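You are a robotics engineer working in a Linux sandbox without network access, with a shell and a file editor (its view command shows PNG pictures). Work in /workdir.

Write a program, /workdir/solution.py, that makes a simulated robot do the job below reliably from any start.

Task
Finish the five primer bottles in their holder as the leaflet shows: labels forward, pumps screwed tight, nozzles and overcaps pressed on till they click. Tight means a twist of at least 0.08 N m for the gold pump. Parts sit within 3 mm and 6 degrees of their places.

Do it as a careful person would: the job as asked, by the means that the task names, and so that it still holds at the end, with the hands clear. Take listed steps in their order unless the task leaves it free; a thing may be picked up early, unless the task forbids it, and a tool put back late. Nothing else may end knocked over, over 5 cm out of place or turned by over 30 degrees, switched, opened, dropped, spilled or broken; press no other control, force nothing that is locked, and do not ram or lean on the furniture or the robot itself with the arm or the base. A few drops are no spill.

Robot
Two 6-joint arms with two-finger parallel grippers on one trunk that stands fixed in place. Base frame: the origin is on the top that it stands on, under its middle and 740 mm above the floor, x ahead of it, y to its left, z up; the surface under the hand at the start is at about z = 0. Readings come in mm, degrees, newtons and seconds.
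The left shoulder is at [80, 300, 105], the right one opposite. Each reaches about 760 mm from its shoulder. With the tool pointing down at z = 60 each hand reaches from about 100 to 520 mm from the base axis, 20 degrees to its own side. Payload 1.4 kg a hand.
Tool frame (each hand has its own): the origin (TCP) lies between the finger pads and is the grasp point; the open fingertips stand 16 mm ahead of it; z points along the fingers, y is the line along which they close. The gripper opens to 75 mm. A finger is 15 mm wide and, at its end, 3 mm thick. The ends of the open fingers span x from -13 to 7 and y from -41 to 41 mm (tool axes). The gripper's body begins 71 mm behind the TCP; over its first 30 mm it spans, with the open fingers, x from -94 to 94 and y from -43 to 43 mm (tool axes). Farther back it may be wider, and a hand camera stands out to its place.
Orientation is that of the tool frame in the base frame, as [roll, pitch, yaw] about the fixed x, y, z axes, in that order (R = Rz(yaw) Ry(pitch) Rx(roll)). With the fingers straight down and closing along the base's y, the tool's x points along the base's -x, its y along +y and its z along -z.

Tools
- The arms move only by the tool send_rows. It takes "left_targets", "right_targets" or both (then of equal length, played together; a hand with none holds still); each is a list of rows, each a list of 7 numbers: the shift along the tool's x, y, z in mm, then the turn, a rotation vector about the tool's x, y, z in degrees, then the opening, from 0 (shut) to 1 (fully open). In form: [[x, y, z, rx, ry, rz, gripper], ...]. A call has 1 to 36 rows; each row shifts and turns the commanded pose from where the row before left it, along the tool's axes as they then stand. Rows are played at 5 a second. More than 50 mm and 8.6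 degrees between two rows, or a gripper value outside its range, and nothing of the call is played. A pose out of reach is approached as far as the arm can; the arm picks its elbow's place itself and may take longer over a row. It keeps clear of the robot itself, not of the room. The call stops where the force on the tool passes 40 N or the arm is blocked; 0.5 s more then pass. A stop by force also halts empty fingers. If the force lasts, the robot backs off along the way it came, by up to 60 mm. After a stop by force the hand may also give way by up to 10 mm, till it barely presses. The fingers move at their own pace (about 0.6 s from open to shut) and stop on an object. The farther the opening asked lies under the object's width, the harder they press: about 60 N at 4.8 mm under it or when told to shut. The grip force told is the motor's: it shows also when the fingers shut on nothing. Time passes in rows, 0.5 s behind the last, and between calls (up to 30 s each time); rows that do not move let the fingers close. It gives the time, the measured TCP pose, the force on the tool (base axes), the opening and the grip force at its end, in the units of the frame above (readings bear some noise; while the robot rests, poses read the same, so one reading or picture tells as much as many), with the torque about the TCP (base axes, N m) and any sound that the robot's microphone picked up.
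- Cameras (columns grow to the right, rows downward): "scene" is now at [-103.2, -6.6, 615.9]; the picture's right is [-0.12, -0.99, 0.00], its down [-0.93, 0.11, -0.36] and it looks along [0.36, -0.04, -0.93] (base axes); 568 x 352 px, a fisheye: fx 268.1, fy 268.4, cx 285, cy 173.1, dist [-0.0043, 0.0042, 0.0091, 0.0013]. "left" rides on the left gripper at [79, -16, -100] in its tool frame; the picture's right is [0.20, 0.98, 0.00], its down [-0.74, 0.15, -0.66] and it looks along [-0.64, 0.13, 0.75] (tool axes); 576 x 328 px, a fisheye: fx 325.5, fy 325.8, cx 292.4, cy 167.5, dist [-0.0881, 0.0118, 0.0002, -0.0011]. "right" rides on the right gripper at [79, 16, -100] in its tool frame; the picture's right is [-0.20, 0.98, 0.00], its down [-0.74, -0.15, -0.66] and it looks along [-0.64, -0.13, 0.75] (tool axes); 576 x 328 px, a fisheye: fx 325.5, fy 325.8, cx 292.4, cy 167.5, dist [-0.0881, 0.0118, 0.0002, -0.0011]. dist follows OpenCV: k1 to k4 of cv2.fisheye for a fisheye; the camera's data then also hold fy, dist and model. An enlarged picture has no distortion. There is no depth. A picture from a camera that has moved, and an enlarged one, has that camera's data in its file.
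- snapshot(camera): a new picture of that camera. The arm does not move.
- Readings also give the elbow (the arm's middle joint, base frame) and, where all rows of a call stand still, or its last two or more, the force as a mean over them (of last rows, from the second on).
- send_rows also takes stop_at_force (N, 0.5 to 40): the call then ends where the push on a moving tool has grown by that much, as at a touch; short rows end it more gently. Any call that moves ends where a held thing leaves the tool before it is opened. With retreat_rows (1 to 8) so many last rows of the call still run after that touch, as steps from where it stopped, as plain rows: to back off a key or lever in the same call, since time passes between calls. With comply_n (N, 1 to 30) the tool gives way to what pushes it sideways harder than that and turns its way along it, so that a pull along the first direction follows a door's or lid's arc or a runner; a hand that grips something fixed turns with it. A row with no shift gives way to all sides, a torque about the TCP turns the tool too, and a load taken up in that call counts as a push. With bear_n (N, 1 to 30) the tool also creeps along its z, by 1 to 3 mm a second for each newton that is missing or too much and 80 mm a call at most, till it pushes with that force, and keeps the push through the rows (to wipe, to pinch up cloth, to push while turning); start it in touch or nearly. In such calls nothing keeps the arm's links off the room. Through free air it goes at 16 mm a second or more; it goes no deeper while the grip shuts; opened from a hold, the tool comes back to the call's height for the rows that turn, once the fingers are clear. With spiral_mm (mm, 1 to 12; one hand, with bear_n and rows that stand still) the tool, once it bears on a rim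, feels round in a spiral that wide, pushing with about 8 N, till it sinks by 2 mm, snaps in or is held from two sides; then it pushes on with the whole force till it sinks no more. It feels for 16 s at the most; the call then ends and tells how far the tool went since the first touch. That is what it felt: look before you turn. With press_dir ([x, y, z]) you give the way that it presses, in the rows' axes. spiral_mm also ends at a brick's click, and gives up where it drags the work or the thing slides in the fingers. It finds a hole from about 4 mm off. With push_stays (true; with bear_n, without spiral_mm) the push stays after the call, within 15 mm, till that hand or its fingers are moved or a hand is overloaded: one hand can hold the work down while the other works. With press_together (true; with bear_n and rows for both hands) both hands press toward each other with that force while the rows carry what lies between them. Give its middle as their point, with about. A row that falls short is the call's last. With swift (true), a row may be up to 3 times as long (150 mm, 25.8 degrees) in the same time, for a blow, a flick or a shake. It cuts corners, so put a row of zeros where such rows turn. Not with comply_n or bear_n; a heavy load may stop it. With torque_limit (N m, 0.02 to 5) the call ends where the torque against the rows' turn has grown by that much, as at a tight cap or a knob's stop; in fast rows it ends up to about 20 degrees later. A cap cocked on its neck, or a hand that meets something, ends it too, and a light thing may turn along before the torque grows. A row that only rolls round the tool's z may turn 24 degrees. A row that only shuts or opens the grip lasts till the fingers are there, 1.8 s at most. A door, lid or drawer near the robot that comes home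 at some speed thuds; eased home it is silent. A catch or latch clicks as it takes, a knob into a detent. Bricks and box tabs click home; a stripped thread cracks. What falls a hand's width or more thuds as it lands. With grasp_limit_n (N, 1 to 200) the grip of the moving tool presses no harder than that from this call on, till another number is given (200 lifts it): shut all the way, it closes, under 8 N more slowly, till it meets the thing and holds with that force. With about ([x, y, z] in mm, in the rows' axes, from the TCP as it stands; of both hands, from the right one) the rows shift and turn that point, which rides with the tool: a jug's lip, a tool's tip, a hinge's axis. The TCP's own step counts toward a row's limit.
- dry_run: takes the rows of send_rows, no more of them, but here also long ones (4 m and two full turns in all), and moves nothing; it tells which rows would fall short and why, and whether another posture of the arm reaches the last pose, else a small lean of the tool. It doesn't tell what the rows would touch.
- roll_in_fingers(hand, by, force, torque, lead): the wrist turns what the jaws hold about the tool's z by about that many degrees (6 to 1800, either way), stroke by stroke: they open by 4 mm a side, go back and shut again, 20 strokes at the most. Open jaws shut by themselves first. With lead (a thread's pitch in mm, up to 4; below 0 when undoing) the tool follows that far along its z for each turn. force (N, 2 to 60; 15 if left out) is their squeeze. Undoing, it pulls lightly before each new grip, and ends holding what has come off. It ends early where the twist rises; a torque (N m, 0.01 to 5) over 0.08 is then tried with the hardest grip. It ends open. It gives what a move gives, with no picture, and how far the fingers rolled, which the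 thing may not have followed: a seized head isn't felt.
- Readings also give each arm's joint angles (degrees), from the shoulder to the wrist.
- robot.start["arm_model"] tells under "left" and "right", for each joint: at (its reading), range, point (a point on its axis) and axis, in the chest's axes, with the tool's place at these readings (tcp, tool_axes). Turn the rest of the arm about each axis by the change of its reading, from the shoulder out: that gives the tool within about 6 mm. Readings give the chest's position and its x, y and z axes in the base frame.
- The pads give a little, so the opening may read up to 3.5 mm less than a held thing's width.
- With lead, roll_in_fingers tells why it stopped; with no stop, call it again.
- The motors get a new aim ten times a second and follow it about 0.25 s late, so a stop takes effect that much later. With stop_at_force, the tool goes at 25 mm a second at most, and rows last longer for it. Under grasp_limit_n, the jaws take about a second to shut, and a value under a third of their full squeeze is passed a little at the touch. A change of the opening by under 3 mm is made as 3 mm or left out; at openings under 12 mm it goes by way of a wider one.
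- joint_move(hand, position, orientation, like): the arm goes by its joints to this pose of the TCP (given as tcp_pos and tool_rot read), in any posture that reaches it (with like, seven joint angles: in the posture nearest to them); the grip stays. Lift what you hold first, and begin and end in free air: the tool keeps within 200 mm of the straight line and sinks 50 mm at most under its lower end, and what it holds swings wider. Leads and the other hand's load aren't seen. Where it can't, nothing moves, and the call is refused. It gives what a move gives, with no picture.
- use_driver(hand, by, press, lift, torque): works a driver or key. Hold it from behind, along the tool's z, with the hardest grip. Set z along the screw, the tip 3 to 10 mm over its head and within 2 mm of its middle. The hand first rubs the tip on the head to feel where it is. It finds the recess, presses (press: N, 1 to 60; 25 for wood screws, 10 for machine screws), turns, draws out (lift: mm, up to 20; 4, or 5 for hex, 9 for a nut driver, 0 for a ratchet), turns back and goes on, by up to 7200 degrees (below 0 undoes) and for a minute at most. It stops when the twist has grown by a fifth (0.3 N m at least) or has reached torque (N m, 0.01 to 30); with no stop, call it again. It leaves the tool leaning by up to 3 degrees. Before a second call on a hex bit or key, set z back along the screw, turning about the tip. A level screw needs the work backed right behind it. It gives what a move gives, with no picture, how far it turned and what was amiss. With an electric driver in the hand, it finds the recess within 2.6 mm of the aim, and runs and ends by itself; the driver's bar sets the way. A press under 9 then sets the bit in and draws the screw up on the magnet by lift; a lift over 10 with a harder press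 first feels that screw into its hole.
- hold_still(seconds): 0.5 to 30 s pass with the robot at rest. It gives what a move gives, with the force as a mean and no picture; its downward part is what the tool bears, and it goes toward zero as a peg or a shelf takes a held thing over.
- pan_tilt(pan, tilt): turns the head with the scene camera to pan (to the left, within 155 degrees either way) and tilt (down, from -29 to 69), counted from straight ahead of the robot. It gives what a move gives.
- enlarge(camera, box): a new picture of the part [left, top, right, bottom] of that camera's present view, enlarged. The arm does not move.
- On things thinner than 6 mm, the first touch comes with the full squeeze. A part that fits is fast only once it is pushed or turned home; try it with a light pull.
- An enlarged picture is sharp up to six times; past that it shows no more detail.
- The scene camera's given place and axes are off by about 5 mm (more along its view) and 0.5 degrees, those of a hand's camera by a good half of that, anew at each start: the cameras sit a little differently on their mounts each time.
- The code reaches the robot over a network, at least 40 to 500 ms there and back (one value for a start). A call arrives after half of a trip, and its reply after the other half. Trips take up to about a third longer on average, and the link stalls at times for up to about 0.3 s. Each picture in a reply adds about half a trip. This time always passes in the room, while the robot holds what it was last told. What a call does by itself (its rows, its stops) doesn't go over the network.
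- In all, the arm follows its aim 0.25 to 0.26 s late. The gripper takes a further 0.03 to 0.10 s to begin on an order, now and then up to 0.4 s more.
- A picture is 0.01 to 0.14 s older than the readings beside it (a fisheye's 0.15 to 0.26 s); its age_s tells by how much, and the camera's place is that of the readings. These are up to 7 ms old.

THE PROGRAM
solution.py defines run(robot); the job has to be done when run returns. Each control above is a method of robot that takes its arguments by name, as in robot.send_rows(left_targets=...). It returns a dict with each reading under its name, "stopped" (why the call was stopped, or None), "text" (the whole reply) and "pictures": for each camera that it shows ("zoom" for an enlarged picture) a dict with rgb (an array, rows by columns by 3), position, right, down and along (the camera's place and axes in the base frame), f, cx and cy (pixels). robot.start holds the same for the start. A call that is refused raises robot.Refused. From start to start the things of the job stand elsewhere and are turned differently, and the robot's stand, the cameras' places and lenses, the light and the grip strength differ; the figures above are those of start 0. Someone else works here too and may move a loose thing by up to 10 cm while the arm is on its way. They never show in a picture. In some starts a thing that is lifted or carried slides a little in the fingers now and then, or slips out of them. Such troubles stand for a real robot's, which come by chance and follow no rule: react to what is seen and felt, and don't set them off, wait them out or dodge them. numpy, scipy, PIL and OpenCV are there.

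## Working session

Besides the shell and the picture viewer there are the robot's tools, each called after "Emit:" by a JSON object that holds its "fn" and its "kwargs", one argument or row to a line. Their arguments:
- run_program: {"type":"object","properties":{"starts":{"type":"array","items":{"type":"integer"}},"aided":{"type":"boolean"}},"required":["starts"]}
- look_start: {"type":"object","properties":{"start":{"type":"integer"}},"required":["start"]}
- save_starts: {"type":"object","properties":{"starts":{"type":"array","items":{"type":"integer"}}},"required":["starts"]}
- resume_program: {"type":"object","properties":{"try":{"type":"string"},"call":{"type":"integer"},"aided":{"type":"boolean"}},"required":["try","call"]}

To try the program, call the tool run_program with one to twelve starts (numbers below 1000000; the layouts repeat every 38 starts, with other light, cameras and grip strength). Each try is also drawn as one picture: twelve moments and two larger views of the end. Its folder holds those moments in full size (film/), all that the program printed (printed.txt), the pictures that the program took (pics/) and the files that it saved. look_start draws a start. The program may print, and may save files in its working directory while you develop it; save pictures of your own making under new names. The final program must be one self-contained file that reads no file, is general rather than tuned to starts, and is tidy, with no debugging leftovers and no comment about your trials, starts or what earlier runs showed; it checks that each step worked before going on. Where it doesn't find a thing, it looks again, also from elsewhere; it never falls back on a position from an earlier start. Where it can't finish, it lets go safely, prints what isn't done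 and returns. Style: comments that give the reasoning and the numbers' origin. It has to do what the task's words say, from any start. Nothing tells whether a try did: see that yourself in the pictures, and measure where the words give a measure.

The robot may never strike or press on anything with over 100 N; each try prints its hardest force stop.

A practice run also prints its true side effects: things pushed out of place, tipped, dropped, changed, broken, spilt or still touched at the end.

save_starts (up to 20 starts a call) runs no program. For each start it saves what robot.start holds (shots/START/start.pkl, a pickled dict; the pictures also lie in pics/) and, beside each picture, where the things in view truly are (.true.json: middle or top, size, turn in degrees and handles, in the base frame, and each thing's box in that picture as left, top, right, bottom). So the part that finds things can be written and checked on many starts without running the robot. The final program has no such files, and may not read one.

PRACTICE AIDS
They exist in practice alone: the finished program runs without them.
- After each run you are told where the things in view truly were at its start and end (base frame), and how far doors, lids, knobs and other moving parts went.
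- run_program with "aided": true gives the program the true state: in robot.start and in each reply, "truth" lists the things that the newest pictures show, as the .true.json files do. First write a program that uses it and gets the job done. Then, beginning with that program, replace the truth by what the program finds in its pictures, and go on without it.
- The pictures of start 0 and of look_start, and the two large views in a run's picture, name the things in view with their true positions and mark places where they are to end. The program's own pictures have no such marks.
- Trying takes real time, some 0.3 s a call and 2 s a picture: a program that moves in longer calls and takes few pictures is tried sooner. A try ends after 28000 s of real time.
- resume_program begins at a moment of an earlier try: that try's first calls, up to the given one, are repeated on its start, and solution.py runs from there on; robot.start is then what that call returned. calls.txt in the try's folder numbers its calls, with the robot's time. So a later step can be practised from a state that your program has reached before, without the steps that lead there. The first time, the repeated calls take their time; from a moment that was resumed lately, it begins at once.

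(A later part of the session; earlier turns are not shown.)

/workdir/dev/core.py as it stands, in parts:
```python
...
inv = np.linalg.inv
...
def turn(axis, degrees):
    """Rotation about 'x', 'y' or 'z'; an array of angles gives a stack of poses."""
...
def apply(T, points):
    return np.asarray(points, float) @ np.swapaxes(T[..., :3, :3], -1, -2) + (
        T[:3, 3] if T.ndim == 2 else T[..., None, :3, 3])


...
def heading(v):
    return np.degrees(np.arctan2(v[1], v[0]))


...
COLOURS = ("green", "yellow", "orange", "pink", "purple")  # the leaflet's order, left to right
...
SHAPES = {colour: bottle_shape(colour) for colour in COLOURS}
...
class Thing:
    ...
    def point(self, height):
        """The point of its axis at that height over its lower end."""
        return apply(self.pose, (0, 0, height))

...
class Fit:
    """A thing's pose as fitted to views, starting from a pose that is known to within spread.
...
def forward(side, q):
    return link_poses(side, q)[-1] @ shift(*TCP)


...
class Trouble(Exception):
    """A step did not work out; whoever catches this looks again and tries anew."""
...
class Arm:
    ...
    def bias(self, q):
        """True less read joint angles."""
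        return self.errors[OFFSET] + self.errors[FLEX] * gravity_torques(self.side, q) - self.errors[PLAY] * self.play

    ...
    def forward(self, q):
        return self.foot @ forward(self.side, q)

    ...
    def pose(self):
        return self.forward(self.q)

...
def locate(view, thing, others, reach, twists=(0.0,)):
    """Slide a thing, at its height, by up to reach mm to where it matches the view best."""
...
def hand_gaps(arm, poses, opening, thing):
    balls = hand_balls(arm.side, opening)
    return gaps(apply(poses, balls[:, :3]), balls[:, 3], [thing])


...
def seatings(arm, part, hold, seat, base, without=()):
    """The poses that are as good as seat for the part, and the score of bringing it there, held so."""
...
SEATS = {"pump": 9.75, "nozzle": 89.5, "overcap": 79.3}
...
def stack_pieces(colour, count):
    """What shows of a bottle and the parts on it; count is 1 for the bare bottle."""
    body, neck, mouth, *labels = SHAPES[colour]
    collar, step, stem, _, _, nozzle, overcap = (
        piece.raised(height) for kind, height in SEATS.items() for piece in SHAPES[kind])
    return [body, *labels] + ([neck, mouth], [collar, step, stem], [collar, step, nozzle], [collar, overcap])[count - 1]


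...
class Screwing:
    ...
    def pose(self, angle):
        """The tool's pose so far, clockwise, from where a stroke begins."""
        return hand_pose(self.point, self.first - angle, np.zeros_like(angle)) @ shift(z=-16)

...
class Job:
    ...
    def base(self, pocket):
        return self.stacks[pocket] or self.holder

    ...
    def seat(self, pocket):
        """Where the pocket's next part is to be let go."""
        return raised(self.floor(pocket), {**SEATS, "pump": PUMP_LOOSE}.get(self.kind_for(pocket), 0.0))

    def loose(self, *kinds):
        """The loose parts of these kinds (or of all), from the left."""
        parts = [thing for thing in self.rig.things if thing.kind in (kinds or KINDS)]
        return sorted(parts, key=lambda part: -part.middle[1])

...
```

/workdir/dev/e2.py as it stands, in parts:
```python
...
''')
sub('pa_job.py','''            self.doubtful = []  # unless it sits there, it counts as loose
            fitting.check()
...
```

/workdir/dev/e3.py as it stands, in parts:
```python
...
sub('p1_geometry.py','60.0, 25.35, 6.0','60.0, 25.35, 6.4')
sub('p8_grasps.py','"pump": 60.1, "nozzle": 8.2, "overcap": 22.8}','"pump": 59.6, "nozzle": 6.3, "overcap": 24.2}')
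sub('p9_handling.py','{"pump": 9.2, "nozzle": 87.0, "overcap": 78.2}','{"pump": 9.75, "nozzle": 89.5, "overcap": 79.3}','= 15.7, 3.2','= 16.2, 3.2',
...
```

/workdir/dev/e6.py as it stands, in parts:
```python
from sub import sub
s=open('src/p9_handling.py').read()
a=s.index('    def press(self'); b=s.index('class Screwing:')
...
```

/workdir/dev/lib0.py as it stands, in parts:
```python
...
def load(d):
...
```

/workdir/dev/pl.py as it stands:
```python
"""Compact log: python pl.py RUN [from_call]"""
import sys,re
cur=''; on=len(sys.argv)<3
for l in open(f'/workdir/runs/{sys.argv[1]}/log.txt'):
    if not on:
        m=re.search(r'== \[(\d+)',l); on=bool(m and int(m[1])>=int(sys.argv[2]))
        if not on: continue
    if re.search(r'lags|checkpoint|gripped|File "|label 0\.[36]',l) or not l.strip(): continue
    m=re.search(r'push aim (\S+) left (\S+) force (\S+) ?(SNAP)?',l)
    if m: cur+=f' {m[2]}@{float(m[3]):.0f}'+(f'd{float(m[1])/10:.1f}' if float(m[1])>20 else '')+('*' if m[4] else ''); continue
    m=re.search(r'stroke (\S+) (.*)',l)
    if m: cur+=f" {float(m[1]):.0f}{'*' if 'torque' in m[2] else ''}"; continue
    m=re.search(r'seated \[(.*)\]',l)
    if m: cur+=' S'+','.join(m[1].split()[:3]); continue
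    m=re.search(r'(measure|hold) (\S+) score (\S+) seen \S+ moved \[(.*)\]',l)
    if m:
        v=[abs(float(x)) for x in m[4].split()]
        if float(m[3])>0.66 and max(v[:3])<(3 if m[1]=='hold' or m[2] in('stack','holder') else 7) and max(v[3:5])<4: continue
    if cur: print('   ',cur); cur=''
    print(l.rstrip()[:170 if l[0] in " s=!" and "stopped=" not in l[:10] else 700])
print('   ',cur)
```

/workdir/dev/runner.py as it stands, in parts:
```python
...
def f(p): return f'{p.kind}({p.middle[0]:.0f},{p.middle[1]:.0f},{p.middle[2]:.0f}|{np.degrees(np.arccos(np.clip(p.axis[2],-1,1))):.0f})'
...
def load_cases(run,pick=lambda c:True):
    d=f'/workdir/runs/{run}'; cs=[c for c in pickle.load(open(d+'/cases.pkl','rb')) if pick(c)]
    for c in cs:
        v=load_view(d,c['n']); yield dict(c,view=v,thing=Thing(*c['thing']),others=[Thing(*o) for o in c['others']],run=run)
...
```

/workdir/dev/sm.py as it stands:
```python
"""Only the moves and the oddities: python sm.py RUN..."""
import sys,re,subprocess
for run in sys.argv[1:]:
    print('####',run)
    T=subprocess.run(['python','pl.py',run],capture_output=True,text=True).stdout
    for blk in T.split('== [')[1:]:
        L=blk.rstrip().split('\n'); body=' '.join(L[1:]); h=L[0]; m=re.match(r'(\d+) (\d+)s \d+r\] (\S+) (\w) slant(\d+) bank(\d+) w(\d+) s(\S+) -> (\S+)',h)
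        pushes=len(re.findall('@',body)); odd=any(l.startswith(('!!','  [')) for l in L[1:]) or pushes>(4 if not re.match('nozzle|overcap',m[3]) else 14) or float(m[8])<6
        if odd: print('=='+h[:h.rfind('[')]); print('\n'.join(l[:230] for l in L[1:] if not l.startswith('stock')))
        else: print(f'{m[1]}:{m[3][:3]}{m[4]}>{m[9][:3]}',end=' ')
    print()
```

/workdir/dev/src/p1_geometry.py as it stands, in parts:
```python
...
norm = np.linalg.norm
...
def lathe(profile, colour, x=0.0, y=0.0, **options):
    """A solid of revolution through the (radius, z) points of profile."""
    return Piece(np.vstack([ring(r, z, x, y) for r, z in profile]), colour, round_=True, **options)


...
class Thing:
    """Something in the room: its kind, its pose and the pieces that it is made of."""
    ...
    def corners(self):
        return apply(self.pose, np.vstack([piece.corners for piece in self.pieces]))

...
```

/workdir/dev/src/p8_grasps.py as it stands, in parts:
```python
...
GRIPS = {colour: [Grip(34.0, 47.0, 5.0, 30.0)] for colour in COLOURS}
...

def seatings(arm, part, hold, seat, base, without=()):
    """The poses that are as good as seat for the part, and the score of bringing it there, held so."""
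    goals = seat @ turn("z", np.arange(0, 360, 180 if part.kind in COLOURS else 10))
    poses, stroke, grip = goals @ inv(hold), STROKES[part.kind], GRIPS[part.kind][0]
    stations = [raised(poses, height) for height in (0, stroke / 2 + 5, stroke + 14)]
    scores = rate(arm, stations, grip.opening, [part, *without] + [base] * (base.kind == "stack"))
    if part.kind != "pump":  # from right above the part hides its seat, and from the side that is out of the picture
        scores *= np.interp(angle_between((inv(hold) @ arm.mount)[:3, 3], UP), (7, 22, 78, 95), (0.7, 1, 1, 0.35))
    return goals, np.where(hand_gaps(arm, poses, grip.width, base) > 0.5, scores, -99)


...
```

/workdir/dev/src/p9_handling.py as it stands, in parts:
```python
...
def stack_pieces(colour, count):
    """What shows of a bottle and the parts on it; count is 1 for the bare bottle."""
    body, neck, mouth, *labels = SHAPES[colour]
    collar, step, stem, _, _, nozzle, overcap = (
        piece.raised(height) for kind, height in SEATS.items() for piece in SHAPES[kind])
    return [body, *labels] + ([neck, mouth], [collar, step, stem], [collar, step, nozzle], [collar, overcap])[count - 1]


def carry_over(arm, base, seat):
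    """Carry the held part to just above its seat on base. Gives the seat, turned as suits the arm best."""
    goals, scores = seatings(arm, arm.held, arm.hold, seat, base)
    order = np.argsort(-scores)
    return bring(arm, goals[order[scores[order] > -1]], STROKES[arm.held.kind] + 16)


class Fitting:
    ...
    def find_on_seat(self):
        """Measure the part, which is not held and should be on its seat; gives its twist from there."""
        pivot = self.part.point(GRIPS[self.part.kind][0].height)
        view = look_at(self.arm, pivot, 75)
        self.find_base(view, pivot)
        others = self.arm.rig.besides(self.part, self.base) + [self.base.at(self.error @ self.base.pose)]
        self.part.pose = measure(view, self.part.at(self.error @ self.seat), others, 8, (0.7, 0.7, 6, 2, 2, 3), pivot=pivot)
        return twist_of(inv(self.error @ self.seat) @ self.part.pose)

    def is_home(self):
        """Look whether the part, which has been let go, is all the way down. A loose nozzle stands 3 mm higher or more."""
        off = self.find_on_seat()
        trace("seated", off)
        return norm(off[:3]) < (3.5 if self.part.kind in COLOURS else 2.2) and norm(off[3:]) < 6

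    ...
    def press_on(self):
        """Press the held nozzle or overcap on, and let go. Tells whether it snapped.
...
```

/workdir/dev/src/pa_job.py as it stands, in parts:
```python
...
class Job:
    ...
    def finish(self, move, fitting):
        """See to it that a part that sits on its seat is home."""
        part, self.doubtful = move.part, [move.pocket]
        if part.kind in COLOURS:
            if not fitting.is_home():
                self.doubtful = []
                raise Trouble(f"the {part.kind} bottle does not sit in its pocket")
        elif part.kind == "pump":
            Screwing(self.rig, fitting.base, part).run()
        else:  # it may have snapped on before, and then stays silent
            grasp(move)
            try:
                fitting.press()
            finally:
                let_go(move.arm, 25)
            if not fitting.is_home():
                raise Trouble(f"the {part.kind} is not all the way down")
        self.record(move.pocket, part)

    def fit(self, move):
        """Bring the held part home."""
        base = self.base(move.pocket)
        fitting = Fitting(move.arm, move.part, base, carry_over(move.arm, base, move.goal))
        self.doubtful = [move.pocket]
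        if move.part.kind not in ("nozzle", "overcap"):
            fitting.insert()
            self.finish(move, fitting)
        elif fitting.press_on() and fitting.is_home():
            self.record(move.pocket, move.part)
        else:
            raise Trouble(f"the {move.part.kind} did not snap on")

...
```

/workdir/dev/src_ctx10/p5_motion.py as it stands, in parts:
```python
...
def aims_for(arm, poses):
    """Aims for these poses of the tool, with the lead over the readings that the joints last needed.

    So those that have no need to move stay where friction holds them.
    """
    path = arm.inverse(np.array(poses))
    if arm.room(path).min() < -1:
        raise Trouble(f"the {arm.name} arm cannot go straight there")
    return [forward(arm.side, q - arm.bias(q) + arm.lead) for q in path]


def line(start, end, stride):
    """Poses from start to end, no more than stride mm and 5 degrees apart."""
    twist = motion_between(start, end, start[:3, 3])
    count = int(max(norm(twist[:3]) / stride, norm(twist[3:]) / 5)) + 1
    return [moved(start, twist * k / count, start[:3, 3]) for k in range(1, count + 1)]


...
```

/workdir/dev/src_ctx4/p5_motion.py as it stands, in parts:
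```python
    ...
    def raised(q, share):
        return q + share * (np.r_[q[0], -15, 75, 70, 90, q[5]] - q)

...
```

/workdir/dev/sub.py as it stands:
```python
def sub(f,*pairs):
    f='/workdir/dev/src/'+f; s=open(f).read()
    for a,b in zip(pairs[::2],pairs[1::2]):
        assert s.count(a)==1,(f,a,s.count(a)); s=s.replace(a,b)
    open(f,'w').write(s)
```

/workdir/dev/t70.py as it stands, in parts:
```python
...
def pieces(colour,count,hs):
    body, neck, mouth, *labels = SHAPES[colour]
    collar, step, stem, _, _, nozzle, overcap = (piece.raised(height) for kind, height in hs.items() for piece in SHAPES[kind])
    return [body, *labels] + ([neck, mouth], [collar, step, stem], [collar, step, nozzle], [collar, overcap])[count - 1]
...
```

View /workdir/pics/a.png

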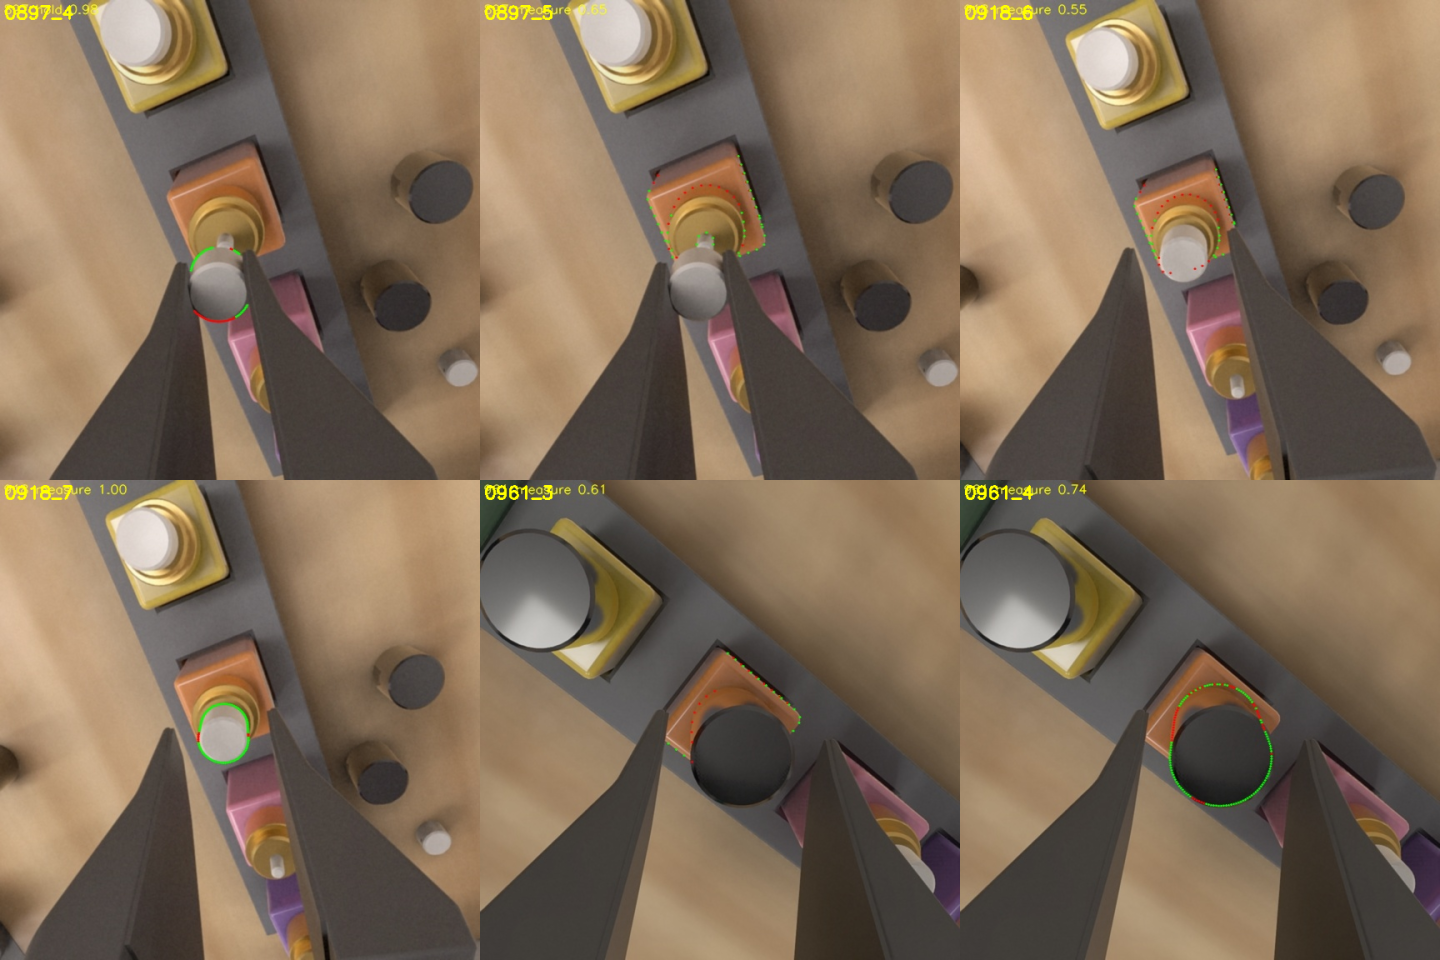

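```bash
cd /workdir/dev; sed -n 92,148p src/p1_geometry.py; cat > t73.py <<'E'
from runner import *
np.set_printoptions(precision=2,suppress=True)
def count_of(t):
    top=max(p.corners[:,2].max() for p in t.pieces); return 1 if top<80 else 2 if top<99 else 3 if top<105.5 else 4
def variant(col,k):
    P=stack_pieces(col,k); z=SEATS['pump']
    low=lathe([(12.45,52.3+z),(12.45,67+z)],'gold'); low.traced=False
    return P[:3]+[low,lathe([(12.5,66+z),(12.5,68.8+z),(12.1,69.2+z)],'gold')]+P[4:]
for run in ('044_start13','044_start14','044_start15','044_start16','042_start8'):
    R=[]
    for c in load_cases(run,lambda c:c['what']=='measure' and c['thing'][0]=='stack'):
        t=c['thing']; k=count_of(t); v=c['view']
        if k==1: continue
        col=t.pieces[0].colour; out=[]
        for P in (stack_pieces(col,k),variant(col,k)):
            th=Thing('stack',t.pose,P); f=max((Fit([v],th,c['others'],c['a'][1],reach=7,start=s,pivot=c['k'].get('pivot')) for s in (t.pose,locate(v,th,c['others'],4,(0,)))),key=lambda f:f.score); out.append(f)
        R.append((out[0].score,out[1].score,norm(out[0].pose[:3,3]+out[0].pose[:3,2]*90-out[1].pose[:3,3]-out[1].pose[:3,2]*90),out[1].count,c['n']))
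    R=np.array(R); print(run,len(R),R.mean(0)[:3],'worst',R[np.argsort(R[:,1])[:4]].tolist().__repr__()[:0],[tuple(np.round(r,2)) for r in R[np.argsort(R[:,0])[:4]].tolist()].__repr__().replace('np.float64',''),'minnew',R[:,1].min().round(2),'maxd',R[:,2].max().round(2))
E
python t73.py
```

```text
        self.middle, self.half = (low + high) / 2, (high - low) / 2
        self.radius = norm(self.corners - self.middle, axis=1).max()
        if solid:
            coarse = self.corners[::2] if round_ else self.corners
            self.planes = np.unique(ConvexHull(coarse).equations.round(5), axis=0)

    def raised(self, height):
        return Piece(self.corners + height * UP, self.colour, self.solid, self.round, self.traced)

    def distance(self, points):
        """Signed distance of points from the piece."""
        d = abs(points - self.middle)
        if self.round:
            d = np.stack([np.hypot(d[..., 0], d[..., 1]) - self.half[0], d[..., 2] - self.half[2]], -1)
        elif len(self.planes) <= 12:
            return (points @ self.planes[:, :3].T + self.planes[:, 3]).max(-1)
        else:
            d = d - self.half
        return norm(np.maximum(d, 0), axis=-1) + np.minimum(d.max(-1), 0)

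    def entry(self, eye, rays):
        """How far along each ray from eye the piece begins; infinite where it is missed."""
        result = np.full(len(rays), np.inf)
        to_middle = self.middle - eye
        near = (rays @ to_middle) ** 2 > to_middle @ to_middle - self.radius ** 2
        if near.any():
            slope = rays[near] @ self.planes[:, :3].T + 1e-12
            t = -(self.planes[:, :3] @ eye + self.planes[:, 3]) / slope
            enter = np.where(slope < 0, t, -np.inf).max(1)
            leave = np.where(slope > 0, t, np.inf).min(1)
            result[near] = np.where((enter < leave) & (enter > 0), enter, np.inf)
        return result


def ring(radius, z, x=0.0, y=0.0, n=40):
    a = np.arange(n) * 2 * np.pi / n
    return np.stack([x + radius * np.cos(a), y + radius * np.sin(a), np.full(n, z)], 1)


def lathe(profile, colour, x=0.0, y=0.0, **options):
    """A solid of revolution through the (radius, z) points of profile."""
    return Piece(np.vstack([ring(r, z, x, y) for r, z in profile]), colour, round_=True, **options)


def disc(radius, z, colour, x=0.0, y=0.0):
    return Piece(ring(radius, z, x, y), colour, solid=False)


def box(xs, ys, zs, colour, **options):
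    flat = min(len(xs), len(ys), len(zs)) == 1
    return Piece(list(itertools.product(xs, ys, zs)), colour, solid=not flat, **options)


def rounded_square(half, corner, z):
    arc = ring(corner, z, n=16)
    signs = np.repeat([(1, 1), (-1, 1), (-1, -1), (1, -1)], 5, axis=0)
    order = np.concatenate([np.arange(4 * k, 4 * k + 5) % 16 for k in range(4)])
044_start13 25 [0.82 0.92 0.11] worst  [((0.74), (0.86), (0.25), (59.0), (1156.0)), ((0.75), (0.86), (0.07), (77.0), (962.0)), ((0.77), (0.96), (0.04), (67.0), (1191.0)), ((0.78), (0.96), (0.23), (64.0), (1221.0))] minnew 0.7 maxd 0.26
044_start14 29 [0.81 0.91 0.11] worst  [((0.67), (0.75), (0.03), (84.0), (940.0)), ((0.73), (0.86), (0.1), (49.0), (1113.0)), ((0.73), (0.82), (0.28), (63.0), (1071.0)), ((0.74), (0.92), (0.05), (60.0), (926.0))] minnew 0.75 maxd 0.38
044_start15 27 [0.8  0.92 0.08] worst  [((0.55), (0.6), (0.11), (74.0), (918.0)), ((0.65), (0.75), (0.13), (79.0), (897.0)), ((0.69), (0.9), (0.07), (38.0), (1114.0)), ((0.76), (0.86), (0.02), (90.0), (860.0))] minnew 0.6 maxd 0.23
044_start16 27 [0.81 0.92 0.17] worst  [((0.61), (0.88), (0.37), (24.0), (961.0)), ((0.67), (0.73), (0.1), (53.0), (939.0)), ((0.75), (0.87), (1.1), (78.0), (864.0)), ((0.77), (0.88), (0.2), (78.0), (848.0))] minnew 0.73 maxd 1.1
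042_start8 18 [0.77 0.85 0.15] worst  [((0.43), (0.5), (0.28), (82.0), (73.0)), ((0.43), (0.47), (0.46), (82.0), (58.0)), ((0.73), (0.8), (0.08), (64.0), (196.0)), ((0.75), (0.83), (0.1), (45.0), (221.0))] minnew 0.47 maxd 0.62
```

```bash
cd /workdir/dev; cat > t74.py <<'E'
from runner import *
import glob
d='/workdir/runs/044_start13'; n=max(k for k in (int(f.split('ck')[-1][:-4]) for f in glob.glob(d+'/ck*.pkl')) if k<715)
job=pickle.load(open(f'{d}/ck{n}.pkl','rb')); c=[c for c in load_cases('044_start13',lambda c:c['what']=='hold' and c['n']==729)][0]
arm=job.rig.arms[0]; part=min(job.loose('pump'),key=lambda p:norm(p.middle-c['thing'].middle)); hold=inv(c['tool'])@c['thing'].pose
print(np.round(hold,2), apply(hold,(0,0,61)))
goals,sc=seatings(arm,part,hold,job.seat(4),job.base(4)); print(np.round(sc,1)); print(np.round(hand_gaps(arm,goals@inv(hold),25,job.base(4)),1))
E
python t74.py; grep -A4 "== \[715" /workdir/runs/044_start13/log.txt | cut -c1-200
```

```text
[[  0.5  -0.    0.9 -50.5]
 [ -0.   -1.   -0.    0. ]
 [  0.9  -0.   -0.5  40.8]
 [  0.    0.    0.    1. ]] [ 2.3  0.  10.3]
[  11.6    5.4 -114.2 -118.1 -118.1 -118.1 -118.1 -118.1 -118.1 -118.1 -118.1 -118.1 -118.1 -118.1 -118.1 -118.1 -118.1 -118.1 -118.1 -118.1 -118.1 -118.1 -113.9   -9.5  -18.7 -113.8 -114.7 -115.3
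 -115.9 -116.3 -116.3 -115.8 -115.3 -114.8 -114.1 -113.2]
[1.1 1.  2.1 2.1 2.2 2.2 2.1 2.1 1.1 1.1 1.  2.1 2.1 2.2 2.2 2.1 2.1 1.1 1.1 1.  2.1 2.1 2.2 2.2 2.1 2.1 1.1 1.1 1.  2.1 2.1 2.2 2.2 2.1 2.1 1.1]
== [715 1125s 1021r] pump(450,-45,12|90) l slant30 bank0 w25 s11.4 -> 4 [2, 2, 2, 2, 1]
  [716] measure pump score 0.86 seen 0.57 moved [ 0.8  1.2  0.6  0.1 -0.   0.6]
  [716] measure nozzle score 0.93 seen 0.61 moved [ 3.1 -1.  -0.  -0.  -0.   1.2]
  lags 3 6 4 5 4 2 1 1 3 2
  [727] gripped width 23.7 force 27.4
```

```bash
cd /workdir/dev; cat > e7.py <<'E'
from sub import sub
sub('p9_handling.py','''    collar, step, stem, _, _, nozzle, overcap = (
        piece.raised(height) for kind, height in SEATS.items() for piece in SHAPES[kind])
    return [body, *labels] + ([neck, mouth], [collar, step, stem], [collar, step, nozzle], [collar, overcap])[count - 1]
''','''    _, step, stem, _, _, nozzle, overcap = (piece.raised(height) for kind, height in SEATS.items() for piece in SHAPES[kind])
    # The collar's side mirrors the bottle, so only its upper rim makes a sure edge.
    collar = [lathe([(12.45, 52.3), (12.45, 67)], "gold", traced=False).raised(SEATS["pump"]),
              lathe([(12.5, 66), (12.5, 68.8), (12.1, 69.2)], "gold").raised(SEATS["pump"])]
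    return [body, *labels] + ([neck, mouth], [*collar, step, stem], [*collar, step, nozzle], [*collar, overcap])[count - 1]
''','''        pivot = self.part.point(GRIPS[self.part.kind][0].height)
        view = look_at''','''        self.part.pose = self.error @ self.seat @ turn("z", heading((inv(self.seat) @ self.part.pose)[:3, 0]) * (self.part.kind not in COLOURS))
        pivot = self.part.point(GRIPS[self.part.kind][0].height)
        view = look_at''' if 0 else '''        self.part.pose = self.error @ self.seat
        pivot = self.part.point(GRIPS[self.part.kind][0].height)
        view = look_at''',
'''    def is_home(self):
        """Look whether the part, which has been let go, is all the way down. A loose nozzle stands 3 mm higher or more."""
''','''    def is_home(self, tolerance):
        """Look whether the part, which has been let go, is within so many mm of its seat."""
''','''norm(off[:3]) < (3.5 if self.part.kind in COLOURS else 2.2) and''','''norm(off[:3]) < tolerance and''',
'''    goals, scores = seatings(arm, arm.held, arm.hold, seat, base)
''','''    # A pump may be let go a little early, as it drops the rest of the way.
    goals, scores = seatings(arm, arm.held, arm.hold, seat, base, least_gap=-2.0 if arm.held.kind == "pump" else 0.0)
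''')
sub('p8_grasps.py','def seatings(arm, part, hold, seat, base, without=()):','def seatings(arm, part, hold, seat, base, without=(), least_gap=0.5):',
'grip.width, base) > 0.5, scores','grip.width, base) > least_gap, scores')
sub('pa_job.py','''            if not fitting.is_home():
                self.doubtful = []''','''            if not fitting.is_home(3.5):
                self.doubtful = []''','''            if not fitting.is_home():
                raise Trouble(f"the {part.kind} is not all''','''            if not fitting.is_home(4.5):  # it has had twice the force that it needs, unless it sits askew
                raise Trouble(f"the {part.kind} is not all''','''fitting.press_on() and fitting.is_home():
''','''fitting.press_on() and fitting.is_home(2.2):  # a loose nozzle stands 3 mm higher or more
''')
sub('p5_motion.py','''    return [forward(arm.side, q - arm.bias(q) + arm.lead) for q in path]
''','''    aims = [forward(arm.side, q - arm.bias(q) + arm.lead) for q in path]
    return line(arm.aim, aims[0], 30.0) + aims[1:]
''')
E
python e7.py; python build.py; grep -n "def line" -A6 src/p5_motion.py | head -3
```

```text
191:def line(start, end, stride):
192-    """Poses from start to end, no more than stride mm and 5 degrees apart."""
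193-    twist = motion_between(start, end, start[:3, 3])
```

Emit:
{"fn": "run_program", "kwargs": {
  "starts": [17,18,19,9]
}}

```text
start 17: the program ran to its end; ended at 2883 s after 1642 calls; force stops 0; side effects: none; picture: runs/045_start17/film.png
truly, at the start (base frame, mm): green primer bottle middle [333.0, 646.0, 38.0], turned -136.0 degrees; yellow primer bottle middle [372.0, 341.0, 38.0], turned -54.0 degrees; orange primer bottle middle [188.0, 469.0, 38.0], turned 70.0 degrees; pink primer bottle middle [312.0, 574.0, 38.0], turned -37.0 degrees; purple primer bottle middle [390.0, 415.0, 38.0], turned 90.0 degrees; gold pump middle [390.0, -3.0, 12.0], turned 62.0 degrees; round overcap middle [409.0, -137.0, 15.0], turned 94.0 degrees; gold pump middle [483.0, -64.0, 13.0], turned 177.0 degrees; round overcap middle [30.0, 94.0, 15.0], turned -89.0 degrees; gold pump middle [207.0, 145.0, 12.0], turned 90.0 degrees; white nozzle middle [374.0, 269.0, 7.0], turned -161.0 degrees; round overcap middle [442.0, 226.0, 15.0], turned 41.0 degrees; gold pump middle [209.0, 90.0, 12.0], turned 168.0 degrees; white nozzle middle [435.0, 275.0, 7.0], turned -156.0 degrees; round overcap middle [193.0, -50.0, 15.0], turned 19.0 degrees; gold pump middle [481.0, -117.0, 12.0], turned 23.0 degrees
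truly, at the end (base frame, mm): green primer bottle middle [333.0, 646.0, 38.0], turned -136.0 degrees; yellow primer bottle middle [372.0, 341.0, 38.0], turned -54.0 degrees; orange primer bottle middle [188.0, 469.0, 38.0], turned 70.0 degrees; pink primer bottle middle [312.0, 574.0, 38.0], turned -37.0 degrees; purple primer bottle middle [390.0, 415.0, 38.0], turned 90.0 degrees; gold pump middle [390.0, -3.0, 12.0], turned 62.0 degrees; white nozzle middle [177.0, 253.0, 7.0], turned 55.0 degrees; round overcap middle [409.0, -137.0, 15.0], turned 94.0 degrees; gold pump middle [483.0, -64.0, 13.0], turned 177.0 degrees; round overcap middle [30.0, 94.0, 15.0], turned -89.0 degrees; gold pump middle [207.0, 145.0, 12.0], turned 90.0 degrees; white nozzle middle [374.0, 269.0, 7.0], turned -161.0 degrees; round overcap middle [442.0, 226.0, 15.0], turned 41.0 degrees; gold pump middle [209.0, 90.0, 12.0], turned 168.0 degrees; white nozzle middle [435.0, 275.0, 7.0], turned -156.0 degrees; round overcap middle [193.0, -50.0, 15.0], turned 19.0 degrees
Looking again, as the yellow is not where it should be.
Looking again, as the yellow is not where it should be.
Looking again, as the yellow is not where it should be.
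Looking again, as the yellow is not where it should be.
Looking again, as the orange is not where it should be.
Looking again, as the orange is not where it should be.
Looking again, as the orange is not where it should be.
Looking again, as the orange is not where it should be.
Looking again, as the orange is not where it should be.
Looking again, as the purple is not where it should be.
Looking again, as the pink is not where it should be.
Looking again, as the pink is not where it should be.
Looking again, as the purple is not where it should be.
Not done: the green bottle is not in the holder; the yellow bottle is not in the holder; the orange bottle is not in the holder; the pink bottle is not in the holder; the purple bottle is not in the holder.

start 18: the program ran to its end; ended at 2016 s after 1298 calls; force stops 0; side effects: none; picture: runs/045_start18/film.png
truly, at the start (base frame, mm): green primer bottle middle [134.0, 77.0, 38.0], turned 48.0 degrees; yellow primer bottle middle [271.0, 253.0, 38.0], turned -62.0 degrees; orange primer bottle middle [387.0, 123.0, 38.0], turned -103.0 degrees; pink primer bottle middle [246.0, 104.0, 38.0], turned -31.0 degrees; purple primer bottle middle [477.0, 145.0, 38.0], turned -126.0 degrees; gold pump middle [304.0, -512.0, 12.0], turned -15.0 degrees; white nozzle middle [448.0, 236.0, 7.0], turned -48.0 degrees; round overcap middle [164.0, -120.0, 15.0], turned 17.0 degrees; gold pump middle [501.0, -151.0, 12.0], turned 3.0 degrees; round overcap middle [423.0, -549.0, 15.0], turned -138.0 degrees; gold pump middle [229.0, -157.0, 12.0], turned 153.0 degrees; white nozzle middle [417.0, -185.0, 7.0], turned -2.0 degrees; round overcap middle [235.0, -446.0, 15.0], turned -81.0 degrees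; gold pump middle [436.0, -452.0, 13.0], turned 157.0 degrees; round overcap middle [168.0, -242.0, 15.0], turned 159.0 degrees; gold pump middle [250.0, -379.0, 12.0], turned 85.0 degrees
truly, at the end (base frame, mm): green primer bottle middle [301.0, 20.0, 44.0], turned -90.0 degrees; yellow primer bottle middle [301.0, -40.0, 44.0], turned -90.0 degrees; orange primer bottle middle [301.0, -99.0, 44.0], turned -90.0 degrees; pink primer bottle middle [301.0, -159.0, 44.0], turned -90.0 degrees; purple primer bottle middle [302.0, -220.0, 44.0], turned -90.0 degrees; gold pump middle [302.0, -220.0, 60.0], turned 145.0 degrees; white nozzle middle [301.0, 20.0, 103.0], turned -103.0 degrees; round overcap middle [301.0, 20.0, 101.0], turned -51.0 degrees; gold pump middle [301.0, 20.0, 60.0], turned 166.0 degrees; round overcap middle [302.0, -220.0, 101.0], turned -44.0 degrees; round overcap middle [301.0, -159.0, 101.0], turned 41.0 degrees; gold pump middle [301.0, -159.0, 60.0], turned 178.0 degrees; round overcap middle [301.0, -99.0, 101.0], turned 165.0 degrees; gold pump middle [301.0, -99.0, 60.0], turned -101.0 degrees; round overcap middle [301.0, -40.0, 101.0], turned -161.0 degrees
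Looking again, as the overcap is not where it should be.
All five bottles are finished.

start 19: the program ran to its end; ended at 1933 s after 1060 calls; force stops 0; side effects: none; picture: runs/045_start19/film.png
truly, at the start (base frame, mm): green primer bottle middle [380.0, 237.0, 38.0], turned 93.0 degrees; yellow primer bottle middle [425.0, 416.0, 38.0], turned -88.0 degrees; orange primer bottle middle [357.0, 73.0, 38.0], turned -155.0 degrees; pink primer bottle middle [174.0, 404.0, 38.0], turned -30.0 degrees; purple primer bottle middle [125.0, 64.0, 38.0], turned -50.0 degrees; gold pump middle [417.0, 11.0, 12.0], turned 74.0 degrees; round overcap middle [355.0, -66.0, 15.0], turned 146.0 degrees; gold pump middle [473.0, -265.0, 12.0], turned -123.0 degrees; round overcap middle [273.0, -390.0, 15.0], turned 162.0 degrees; gold pump middle [279.0, -289.0, 12.0], turned -126.0 degrees; white nozzle middle [26.0, -142.0, 7.0], turned 139.0 degrees; round overcap middle [329.0, -316.0, 15.0], turned 177.0 degrees; gold pump middle [81.0, -77.0, 12.0], turned 61.0 degrees; white nozzle middle [312.0, -66.0, 7.0], turned 10.0 degrees; round overcap middle [526.0, -272.0, 15.0], turned -151.0 degrees; gold pump middle [302.0, -9.0, 12.0], turned -172.0 degrees
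truly, at the end (base frame, mm): green primer bottle middle [252.0, 170.0, 44.0], turned 90.0 degrees; yellow primer bottle middle [252.0, 110.0, 44.0], turned -90.0 degrees; orange primer bottle middle [252.0, 50.0, 44.0], turned 90.0 degrees; pink primer bottle middle [251.0, -10.0, 44.0], turned -89.0 degrees; purple primer bottle middle [251.0, -70.0, 44.0], turned -90.0 degrees; gold pump middle [252.0, 170.0, 60.0], turned 102.0 degrees; round overcap middle [252.0, 170.0, 101.0], turned -162.0 degrees; gold pump middle [252.0, 50.0, 60.0], turned 125.0 degrees; round overcap middle [251.0, -70.0, 101.0], turned -125.0 degrees; gold pump middle [251.0, -10.0, 60.0], turned 160.0 degrees; round overcap middle [251.0, -10.0, 101.0], turned -118.0 degrees; gold pump middle [251.0, -70.0, 60.0], turned 146.0 degrees; round overcap middle [252.0, 50.0, 101.0], turned -43.0 degrees; gold pump middle [252.0, 110.0, 60.0], turned 150.0 degrees; white nozzle middle [251.0, 50.0, 103.0], turned 123.0 degrees; round overcap middle [252.0, 110.0, 101.0], turned -28.0 degrees
All five bottles are finished.

start 9: the program ran to its end; ended at 1638 s after 1124 calls; force stops 0; side effects: none; picture: runs/045_start9/film.png
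truly, at the start (base frame, mm): green primer bottle middle [284.0, 303.0, 38.0], turned -67.0 degrees; yellow primer bottle middle [370.0, 26.0, 38.0], turned 109.0 degrees; orange primer bottle middle [175.0, 239.0, 38.0], turned 61.0 degrees; pink primer bottle middle [411.0, 351.0, 38.0], turned 24.0 degrees; purple primer bottle middle [285.0, 412.0, 38.0], turned -178.0 degrees; gold pump middle [291.0, -332.0, 12.0], turned -179.0 degrees; white nozzle middle [453.0, 203.0, 7.0], turned 116.0 degrees; round overcap middle [427.0, -123.0, 15.0], turned 38.0 degrees; gold pump middle [213.0, -135.0, 12.0], turned 126.0 degrees; round overcap middle [470.0, -306.0, 15.0], turned 38.0 degrees; gold pump middle [257.0, -15.0, 13.0], turned 0.0 degrees; white nozzle middle [494.0, 21.0, 7.0], turned 129.0 degrees; round overcap middle [401.0, -256.0, 15.0], turned -71.0 degrees; gold pump middle [214.0, -343.0, 12.0], turned -147.0 degrees; white nozzle middle [173.0, -277.0, 7.0], turned -42.0 degrees; round overcap middle [461.0, -36.0, 15.0], turned -49.0 degrees
truly, at the end (base frame, mm): green primer bottle middle [301.0, 170.0, 44.0], turned -90.0 degrees; yellow primer bottle middle [301.0, 110.0, 44.0], turned 90.0 degrees; orange primer bottle middle [301.0, 51.0, 44.0], turned 90.0 degrees; pink primer bottle middle [301.0, -10.0, 44.0], turned -90.0 degrees; purple primer bottle middle [302.0, -70.0, 44.0], turned 90.0 degrees; gold pump middle [301.0, 51.0, 60.0], turned 156.0 degrees; white nozzle middle [301.0, 170.0, 103.0], turned 118.0 degrees; round overcap middle [301.0, 110.0, 101.0], turned 7.0 degrees; round overcap middle [302.0, -70.0, 101.0], turned 65.0 degrees; white nozzle middle [301.0, -10.0, 103.0], turned 136.0 degrees; round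 overcap middle [301.0, 51.0, 101.0], turned -69.0 degrees; gold pump middle [301.0, -10.0, 60.0], turned -161.0 degrees; round overcap middle [301.0, 170.0, 101.0], turned -41.0 degrees; gold pump middle [302.0, -70.0, 60.0], turned 175.0 degrees; round overcap middle [301.0, -10.0, 101.0], turned 161.0 degrees; side panel middle [266.0, -510.0, 38.0], turned -90.0 degrees
Looking again, as the fingers did not get hold of the nozzle.
All five bottles are finished.
```

```bash
cd /workdir/dev; python sm.py 045_start17 045_start18 045_start19 045_start9
```

```text
#### 045_start17
==218 309s 389r] yellow(372,345,38|0) l slant8 bank0 w34 s11.7 -> 1 
  [219] measure yellow score 0.24 seen 0.69 moved [ -7.3 -11.6   0.   -0.   -0.    2.9]
  [219] measure yellow score 0.26 seen 0.61 moved [-20.3 -23.4  -0.2   0.2   0.1   1.3]
!! [219 309s 394r] the yellow is not where it should be | stopped=None 2.20 times; it has an f, cx and cy of its own
==338 516s 659r] yellow(372,345,38|0) l slant23 bank0 w34 s11.5 -> 1 
  [339] measure yellow score 0.11 seen 0.71 moved [ 0.7 -0.   0.   0.   0.   1.3]
  [339] measure yellow score 0.27 seen 0.42 moved [-43.7  -3.3  -0.   -0.    0.    3.7]
!! [339 516s 666r] the yellow is not where it should be | stopped=None 1.98 times; it has an f, cx and cy of its own
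==451 724s 910r] yellow(372,345,38|0) l slant38 bank0 w34 s11.2 -> 1 
  [452] measure yellow score 0.28 seen 0.70 moved [-6.  -9.4 -0.1  0.2  0.1 -2.9]
  [452] measure yellow score 0.19 seen 0.74 moved [-0.7 -1.8  0.1  0.   0.1 -5.5]
!! [452 724s 920r] the yellow is not where it should be | stopped=None 1.82 times; it has an f, cx and cy of its own
==572 981s 1243r] yellow(372,345,38|0) l slant7 bank0 w34 s11.2 -> 1 
  [573] measure yellow score 0.14 seen 0.67 moved [-6.8  6.6 -0.  -0.   0.  -1.3]
  [573] measure yellow score 0.45 seen 0.43 moved [-41.3  -5.3  -0.    0.   -0.1  -1.5]
!! [573 981s 1248r] the yellow is not where it should be | stopped=None 2.43 times; it has an f, cx and cy of its own
==689 1229s 1567r] orange(187,473,38|0) l slant0 bank0 w34 s11.7 -> 2 
  [690] measure orange score 0.06 seen 0.68 moved [14.8  8.9  0.1 -0.   0.   4. ]
  [690] measure orange score 0.10 seen 0.64 moved [-41.3 -31.   -0.    0.   -0.    9.2]
!! [690 1229s 1570r] the orange is not where it should be | stopped=None 1.82 times; it has an f, cx and cy of its own
==811 1434s 1812r] orange(187,473,38|0) l slant15 bank0 w34 s11.6 -> 2 
  [812] measure orange score 0.07 seen 0.70 moved [-14.9   8.2   0.    0.   -0.   -4. ]
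  [812] measure orange score 0.26 seen 0.59 moved [-20.8 -29.5  -0.2   0.1   0.1  -7.4]
!! [812 1434s 1814r] the orange is not where it should be | stopped=None 1.79 times; it has an f, cx and cy of its own
==929 1613s 2010r] orange(186,473,38|0) l slant30 bank0 w34 s9.8 -> 2 
  [930] measure orange score 0.11 seen 0.68 moved [ -7.7 -11.2   0.   -0.    0.    5.4]
  [930] measure orange score 0.16 seen 0.65 moved [-35.3 -31.6  -0.2   0.1  -0.1  -6.1]
!! [930 1613s 2012r] the orange is not where it should be | stopped=None 1.80 times; it has an f, cx and cy of its own
==1049 1780s 2213r] orange(187,473,38|0) l slant0 bank0 w34 s8.8 -> 2 
  [1050] measure orange score 0.19 seen 0.65 moved [-15.1   6.9  -0.   -0.    0.   -2.6]
  [1050] measure orange score 0.28 seen 0.68 moved [-24.3   0.2  -0.   -0.1   0.1   1. ]
!! [1050 1780s 2215r] the orange is not where it should be | stopped=None 1.84 times; it has an f, cx and cy of its own
==1160 2030s 2534r] orange(187,473,38|0) l slant15 bank0 w34 s8.5 -> 2 
  [1161] measure orange score 0.11 seen 0.66 moved [-13.9   7.3   0.   -0.    0.   -0.4]
  [1161] measure orange score 0.48 seen 0.66 moved [-23.2 -30.3   0.   -0.1  -0.1  -0.6]
!! [1161 2030s 2537r] the orange is not where it should be | stopped=None 1.90 times; it has an f, cx and cy of its own
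==1280 2241s 2814r] purple(389,419,38|0) l slant8 bank0 w34 s11.7 -> 4 
  [1281] measure purple score 0.16 seen 0.68 moved [-12.6 -15.   -0.   -0.1   0.   -0. ]
  [1281] measure purple score 0.36 seen 0.55 moved [-39.  -19.1   0.1   0.1   0.   -0.1]
!! [1281 2241s 2819r] the purple is not where it should be | stopped=None 1.92 times; it has an f, cx and cy of its own
==1398 2488s 3118r] pink(309,576,38|0) l slant15 bank0 w34 s11.6 -> 3 
  [1399] measure pink score 0.10 seen 0.68 moved [-9.7 13.1 -0.   0.   0.  -9.4]
  [1399] measure pink score 0.21 seen 0.62 moved [-33.8 -22.5   0.    0.    0.1  -1.6]
!! [1399 2488s 3122r] the pink is not where it should be | stopped=None 1.97 times; it has an f, cx and cy of its own
==1512 2663s 3317r] pink(309,576,38|0) l slant0 bank0 w34 s11.3 -> 3 
  [1513] measure pink score 0.18 seen 0.65 moved [-11.4   9.9  -0.1  -0.1   0.   -3.5]
  [1513] measure pink score 0.36 seen 0.68 moved [-24.8   7.9   0.    0.2  -0.1  -1.1]
!! [1513 2663s 3319r] the pink is not where it should be | stopped=None 1.99 times; it has an f, cx and cy of its own
==1636 2869s 3547r] purple(389,420,38|0) l slant22 bank0 w34 s11.5 -> 4 
  [1637] measure purple score 0.20 seen 0.63 moved [ -7.1 -18.2  -0.1   0.    0.    7.5]
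  [1637] measure purple score 0.21 seen 0.63 moved [ -7.4 -16.9  -0.   -0.    0.1   7. ]
!! [1637 2869s 3554r] the purple is not where it should be | stopped=None 1.90 times; it has an f, cx and cy of its own

#### 045_start18
143:grer>0 176:yell>1 200:oral>2 ==229 338s 423r] pink(246,104,38|0) l slant23 bank0 w34 s11.4 -> 3 
  [230] measure nozzle score 0.00 seen 0.00 moved [-0. -0.  0. -0. -0. -0.]
     9.1@-1 1.8@2 -0.6@4 S0.4,-0.8,0.4
257:purl>pur ==283 420s 523r] purple(180,180,38|0) r slant30 bank0 w34 s11.4 -> 4 
     15.2@0 3.9@-1 -1.0@4 S0.6,0.2,-0.4
  [329] label 0.47394174
331:pumr>0 407:puml>pum 431:puml>1 ==503 802s 958r] pump(250,-379,12|90) r slant25 bank24 w4 s5.4 -> pump(450,-60,12|90) 

523:pumr>2 596:pumr>pum 618:puml>3 686:pumr>pum 709:puml>4 781:nozl>0 818:nozl>1 857:nozl>2 ==898 1474s 1738r] nozzle(244,-31,7|0) l slant38 bank0 w16 s11.0 -> 3 
     5.7@3d3.1 4.3@3 3.6@2 4.3@2 3.8@7 3.3@7d2.1 2.8@7 2.5@7 1.8@5d2.5 1.8@9d2.1 0.6@7d2.2 0.3@8d2.3 0.3@12d2.3 -0.4@11 -0.9@13 -1.3@13d2.2 -1.7@14 -4.6@12* S0.3,-0.,-0.7
943:nozr>4 974:over>0 1019:over>1 ==1057 1675s 1985r] overcap(168,-243,15|0) l slant45 bank0 w25 s8.3 -> 2 
  [1058] measure overcap score 0.11 seen 1.00 moved [-24.8 -24.1   0.4  -0.1   0.1   0. ]
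  [1058] measure overcap score 0.13 seen 0.85 moved [  11.6 -122.8    0.3   -0.3   -0.     0.2]
!! [1058 1675s 1987r] the overcap is not where it should be | stopped=None 1.98 times; it has an f, cx and cy of its own
1159:over>3 1192:over>4 ==1230 1943s 2292r] overcap(195,-338,15|0) r slant0 bank0 w25 s4.0 -> 2 
     5.7@3 5.3@5 4.6@6 4.3@7 3.7@8d2.2 2.9@13d3.1
  [1265] measure stack score 0.65 seen 0.20 moved [0.2 0.2 0.2 0.  0.1 0.1]
     5.3@2 1.3@1 -0.7@2 -1.4@5 -1.7@8 -3.0@9* S-0.1,-0.6,-1.2
  [1298] label 0.5076541

#### 045_start19
105:grel>0 133:yell>1 159:oral>2 ==187 328s 388r] pink(173,406,38|0) l slant0 bank0 w34 s11.2 -> 3 
     19.2@3 18.4@9 18.5@11 16.8@-1 9.0@1 -0.8@1 S-0.1,-0.9,-0.1
227:purl>4 274:puml>pum ==295 496s 601r] pump(420,105,12|90) l slant30 bank0 w25 s11.3 -> 0 
  [313] measure stack score 0.00 seen 0.00 moved [ 0. -0.  0. -0. -0.  0.]
     5.9@0 -0.7@5 189 190 190 156* 6*
360:puml>pum 381:puml>1 447:puml>4 521:pumr>pum 542:pumr>2 620:pumr>pum ==640 1236s 1409r] pump(405,-285,12|90) r slant37 bank0 w25 s11.3 -> 3 
  [659] measure stack score 0.66 seen 0.18 moved [-0.5  0.5  0.   0.1  0.2  0. ]
     5.4@1 -0.7@3 189 189 190 157* 3*
699:nozr>1 737:nozr>2 780:nozr>3 820:nozr>4 ==851 1607s 1829r] nozzle(149,255,7|0) l slant30 bank0 w16 s4.8 -> 0 
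     5.1@2 4.7@4 3.8@5 3.2@7d2.5 2.4@7d2.3 2.0@9d2.5 0.4@8d2.4 -0.3@12d2.4 -3.9@11* S-0.3,-0.3,1.2
881:ovel>0 909:ovel>1 944:over>2 979:over>3 1009:over>4 
#### 045_start9
97:grel>0 119:yell>1 ==147 177s 239r] pink(410,351,38|0) l slant8 bank0 w34 s11.6 -> 3 
  [156] hold pink score 0.92 seen 0.54 moved [-0.1 -0.1 20.5 -0.1 -1.5 -0.2]
     19.0@2 8.8@0 1.6@5 S-0.3,0.2,0.1
172:purl>4 ==198 251s 333r] orange(175,239,38|0) l slant37 bank0 w34 s4.6 -> orange(450,285,38|0) 

220:oral>2 267:pumr>4 340:pumr>pum 361:pumr>1 431:pumr>pum 451:pumr>2 ==525 827s 1040r] pump(214,-342,12|90) r slant14 bank12 w25 s8.1 -> pump(150,-30,12|90) 
  [526] measure nozzle score 0.00 seen 0.00 moved [-0.  0. -0. -0.  0. -0.]
547:puml>3 ==620 1004s 1250r] pump(257,-15,12|90) r slant12 bank12 w5 s3.2 -> pump(150,-30,12|90) 

643:puml>0 706:nozl>0 740:nozl>1 ==777 1243s 1539r] nozzle(135,52,7|0) l slant15 bank0 w16 s11.3 -> 2 
!! [787 1254s 1548r] the fingers did not get hold of the nozzle | stopped=None
810:nozl>2 842:nozl>3 877:nozr>4 911:over>0 961:over>1 1000:over>2 1034:over>3 1074:over>4 
```

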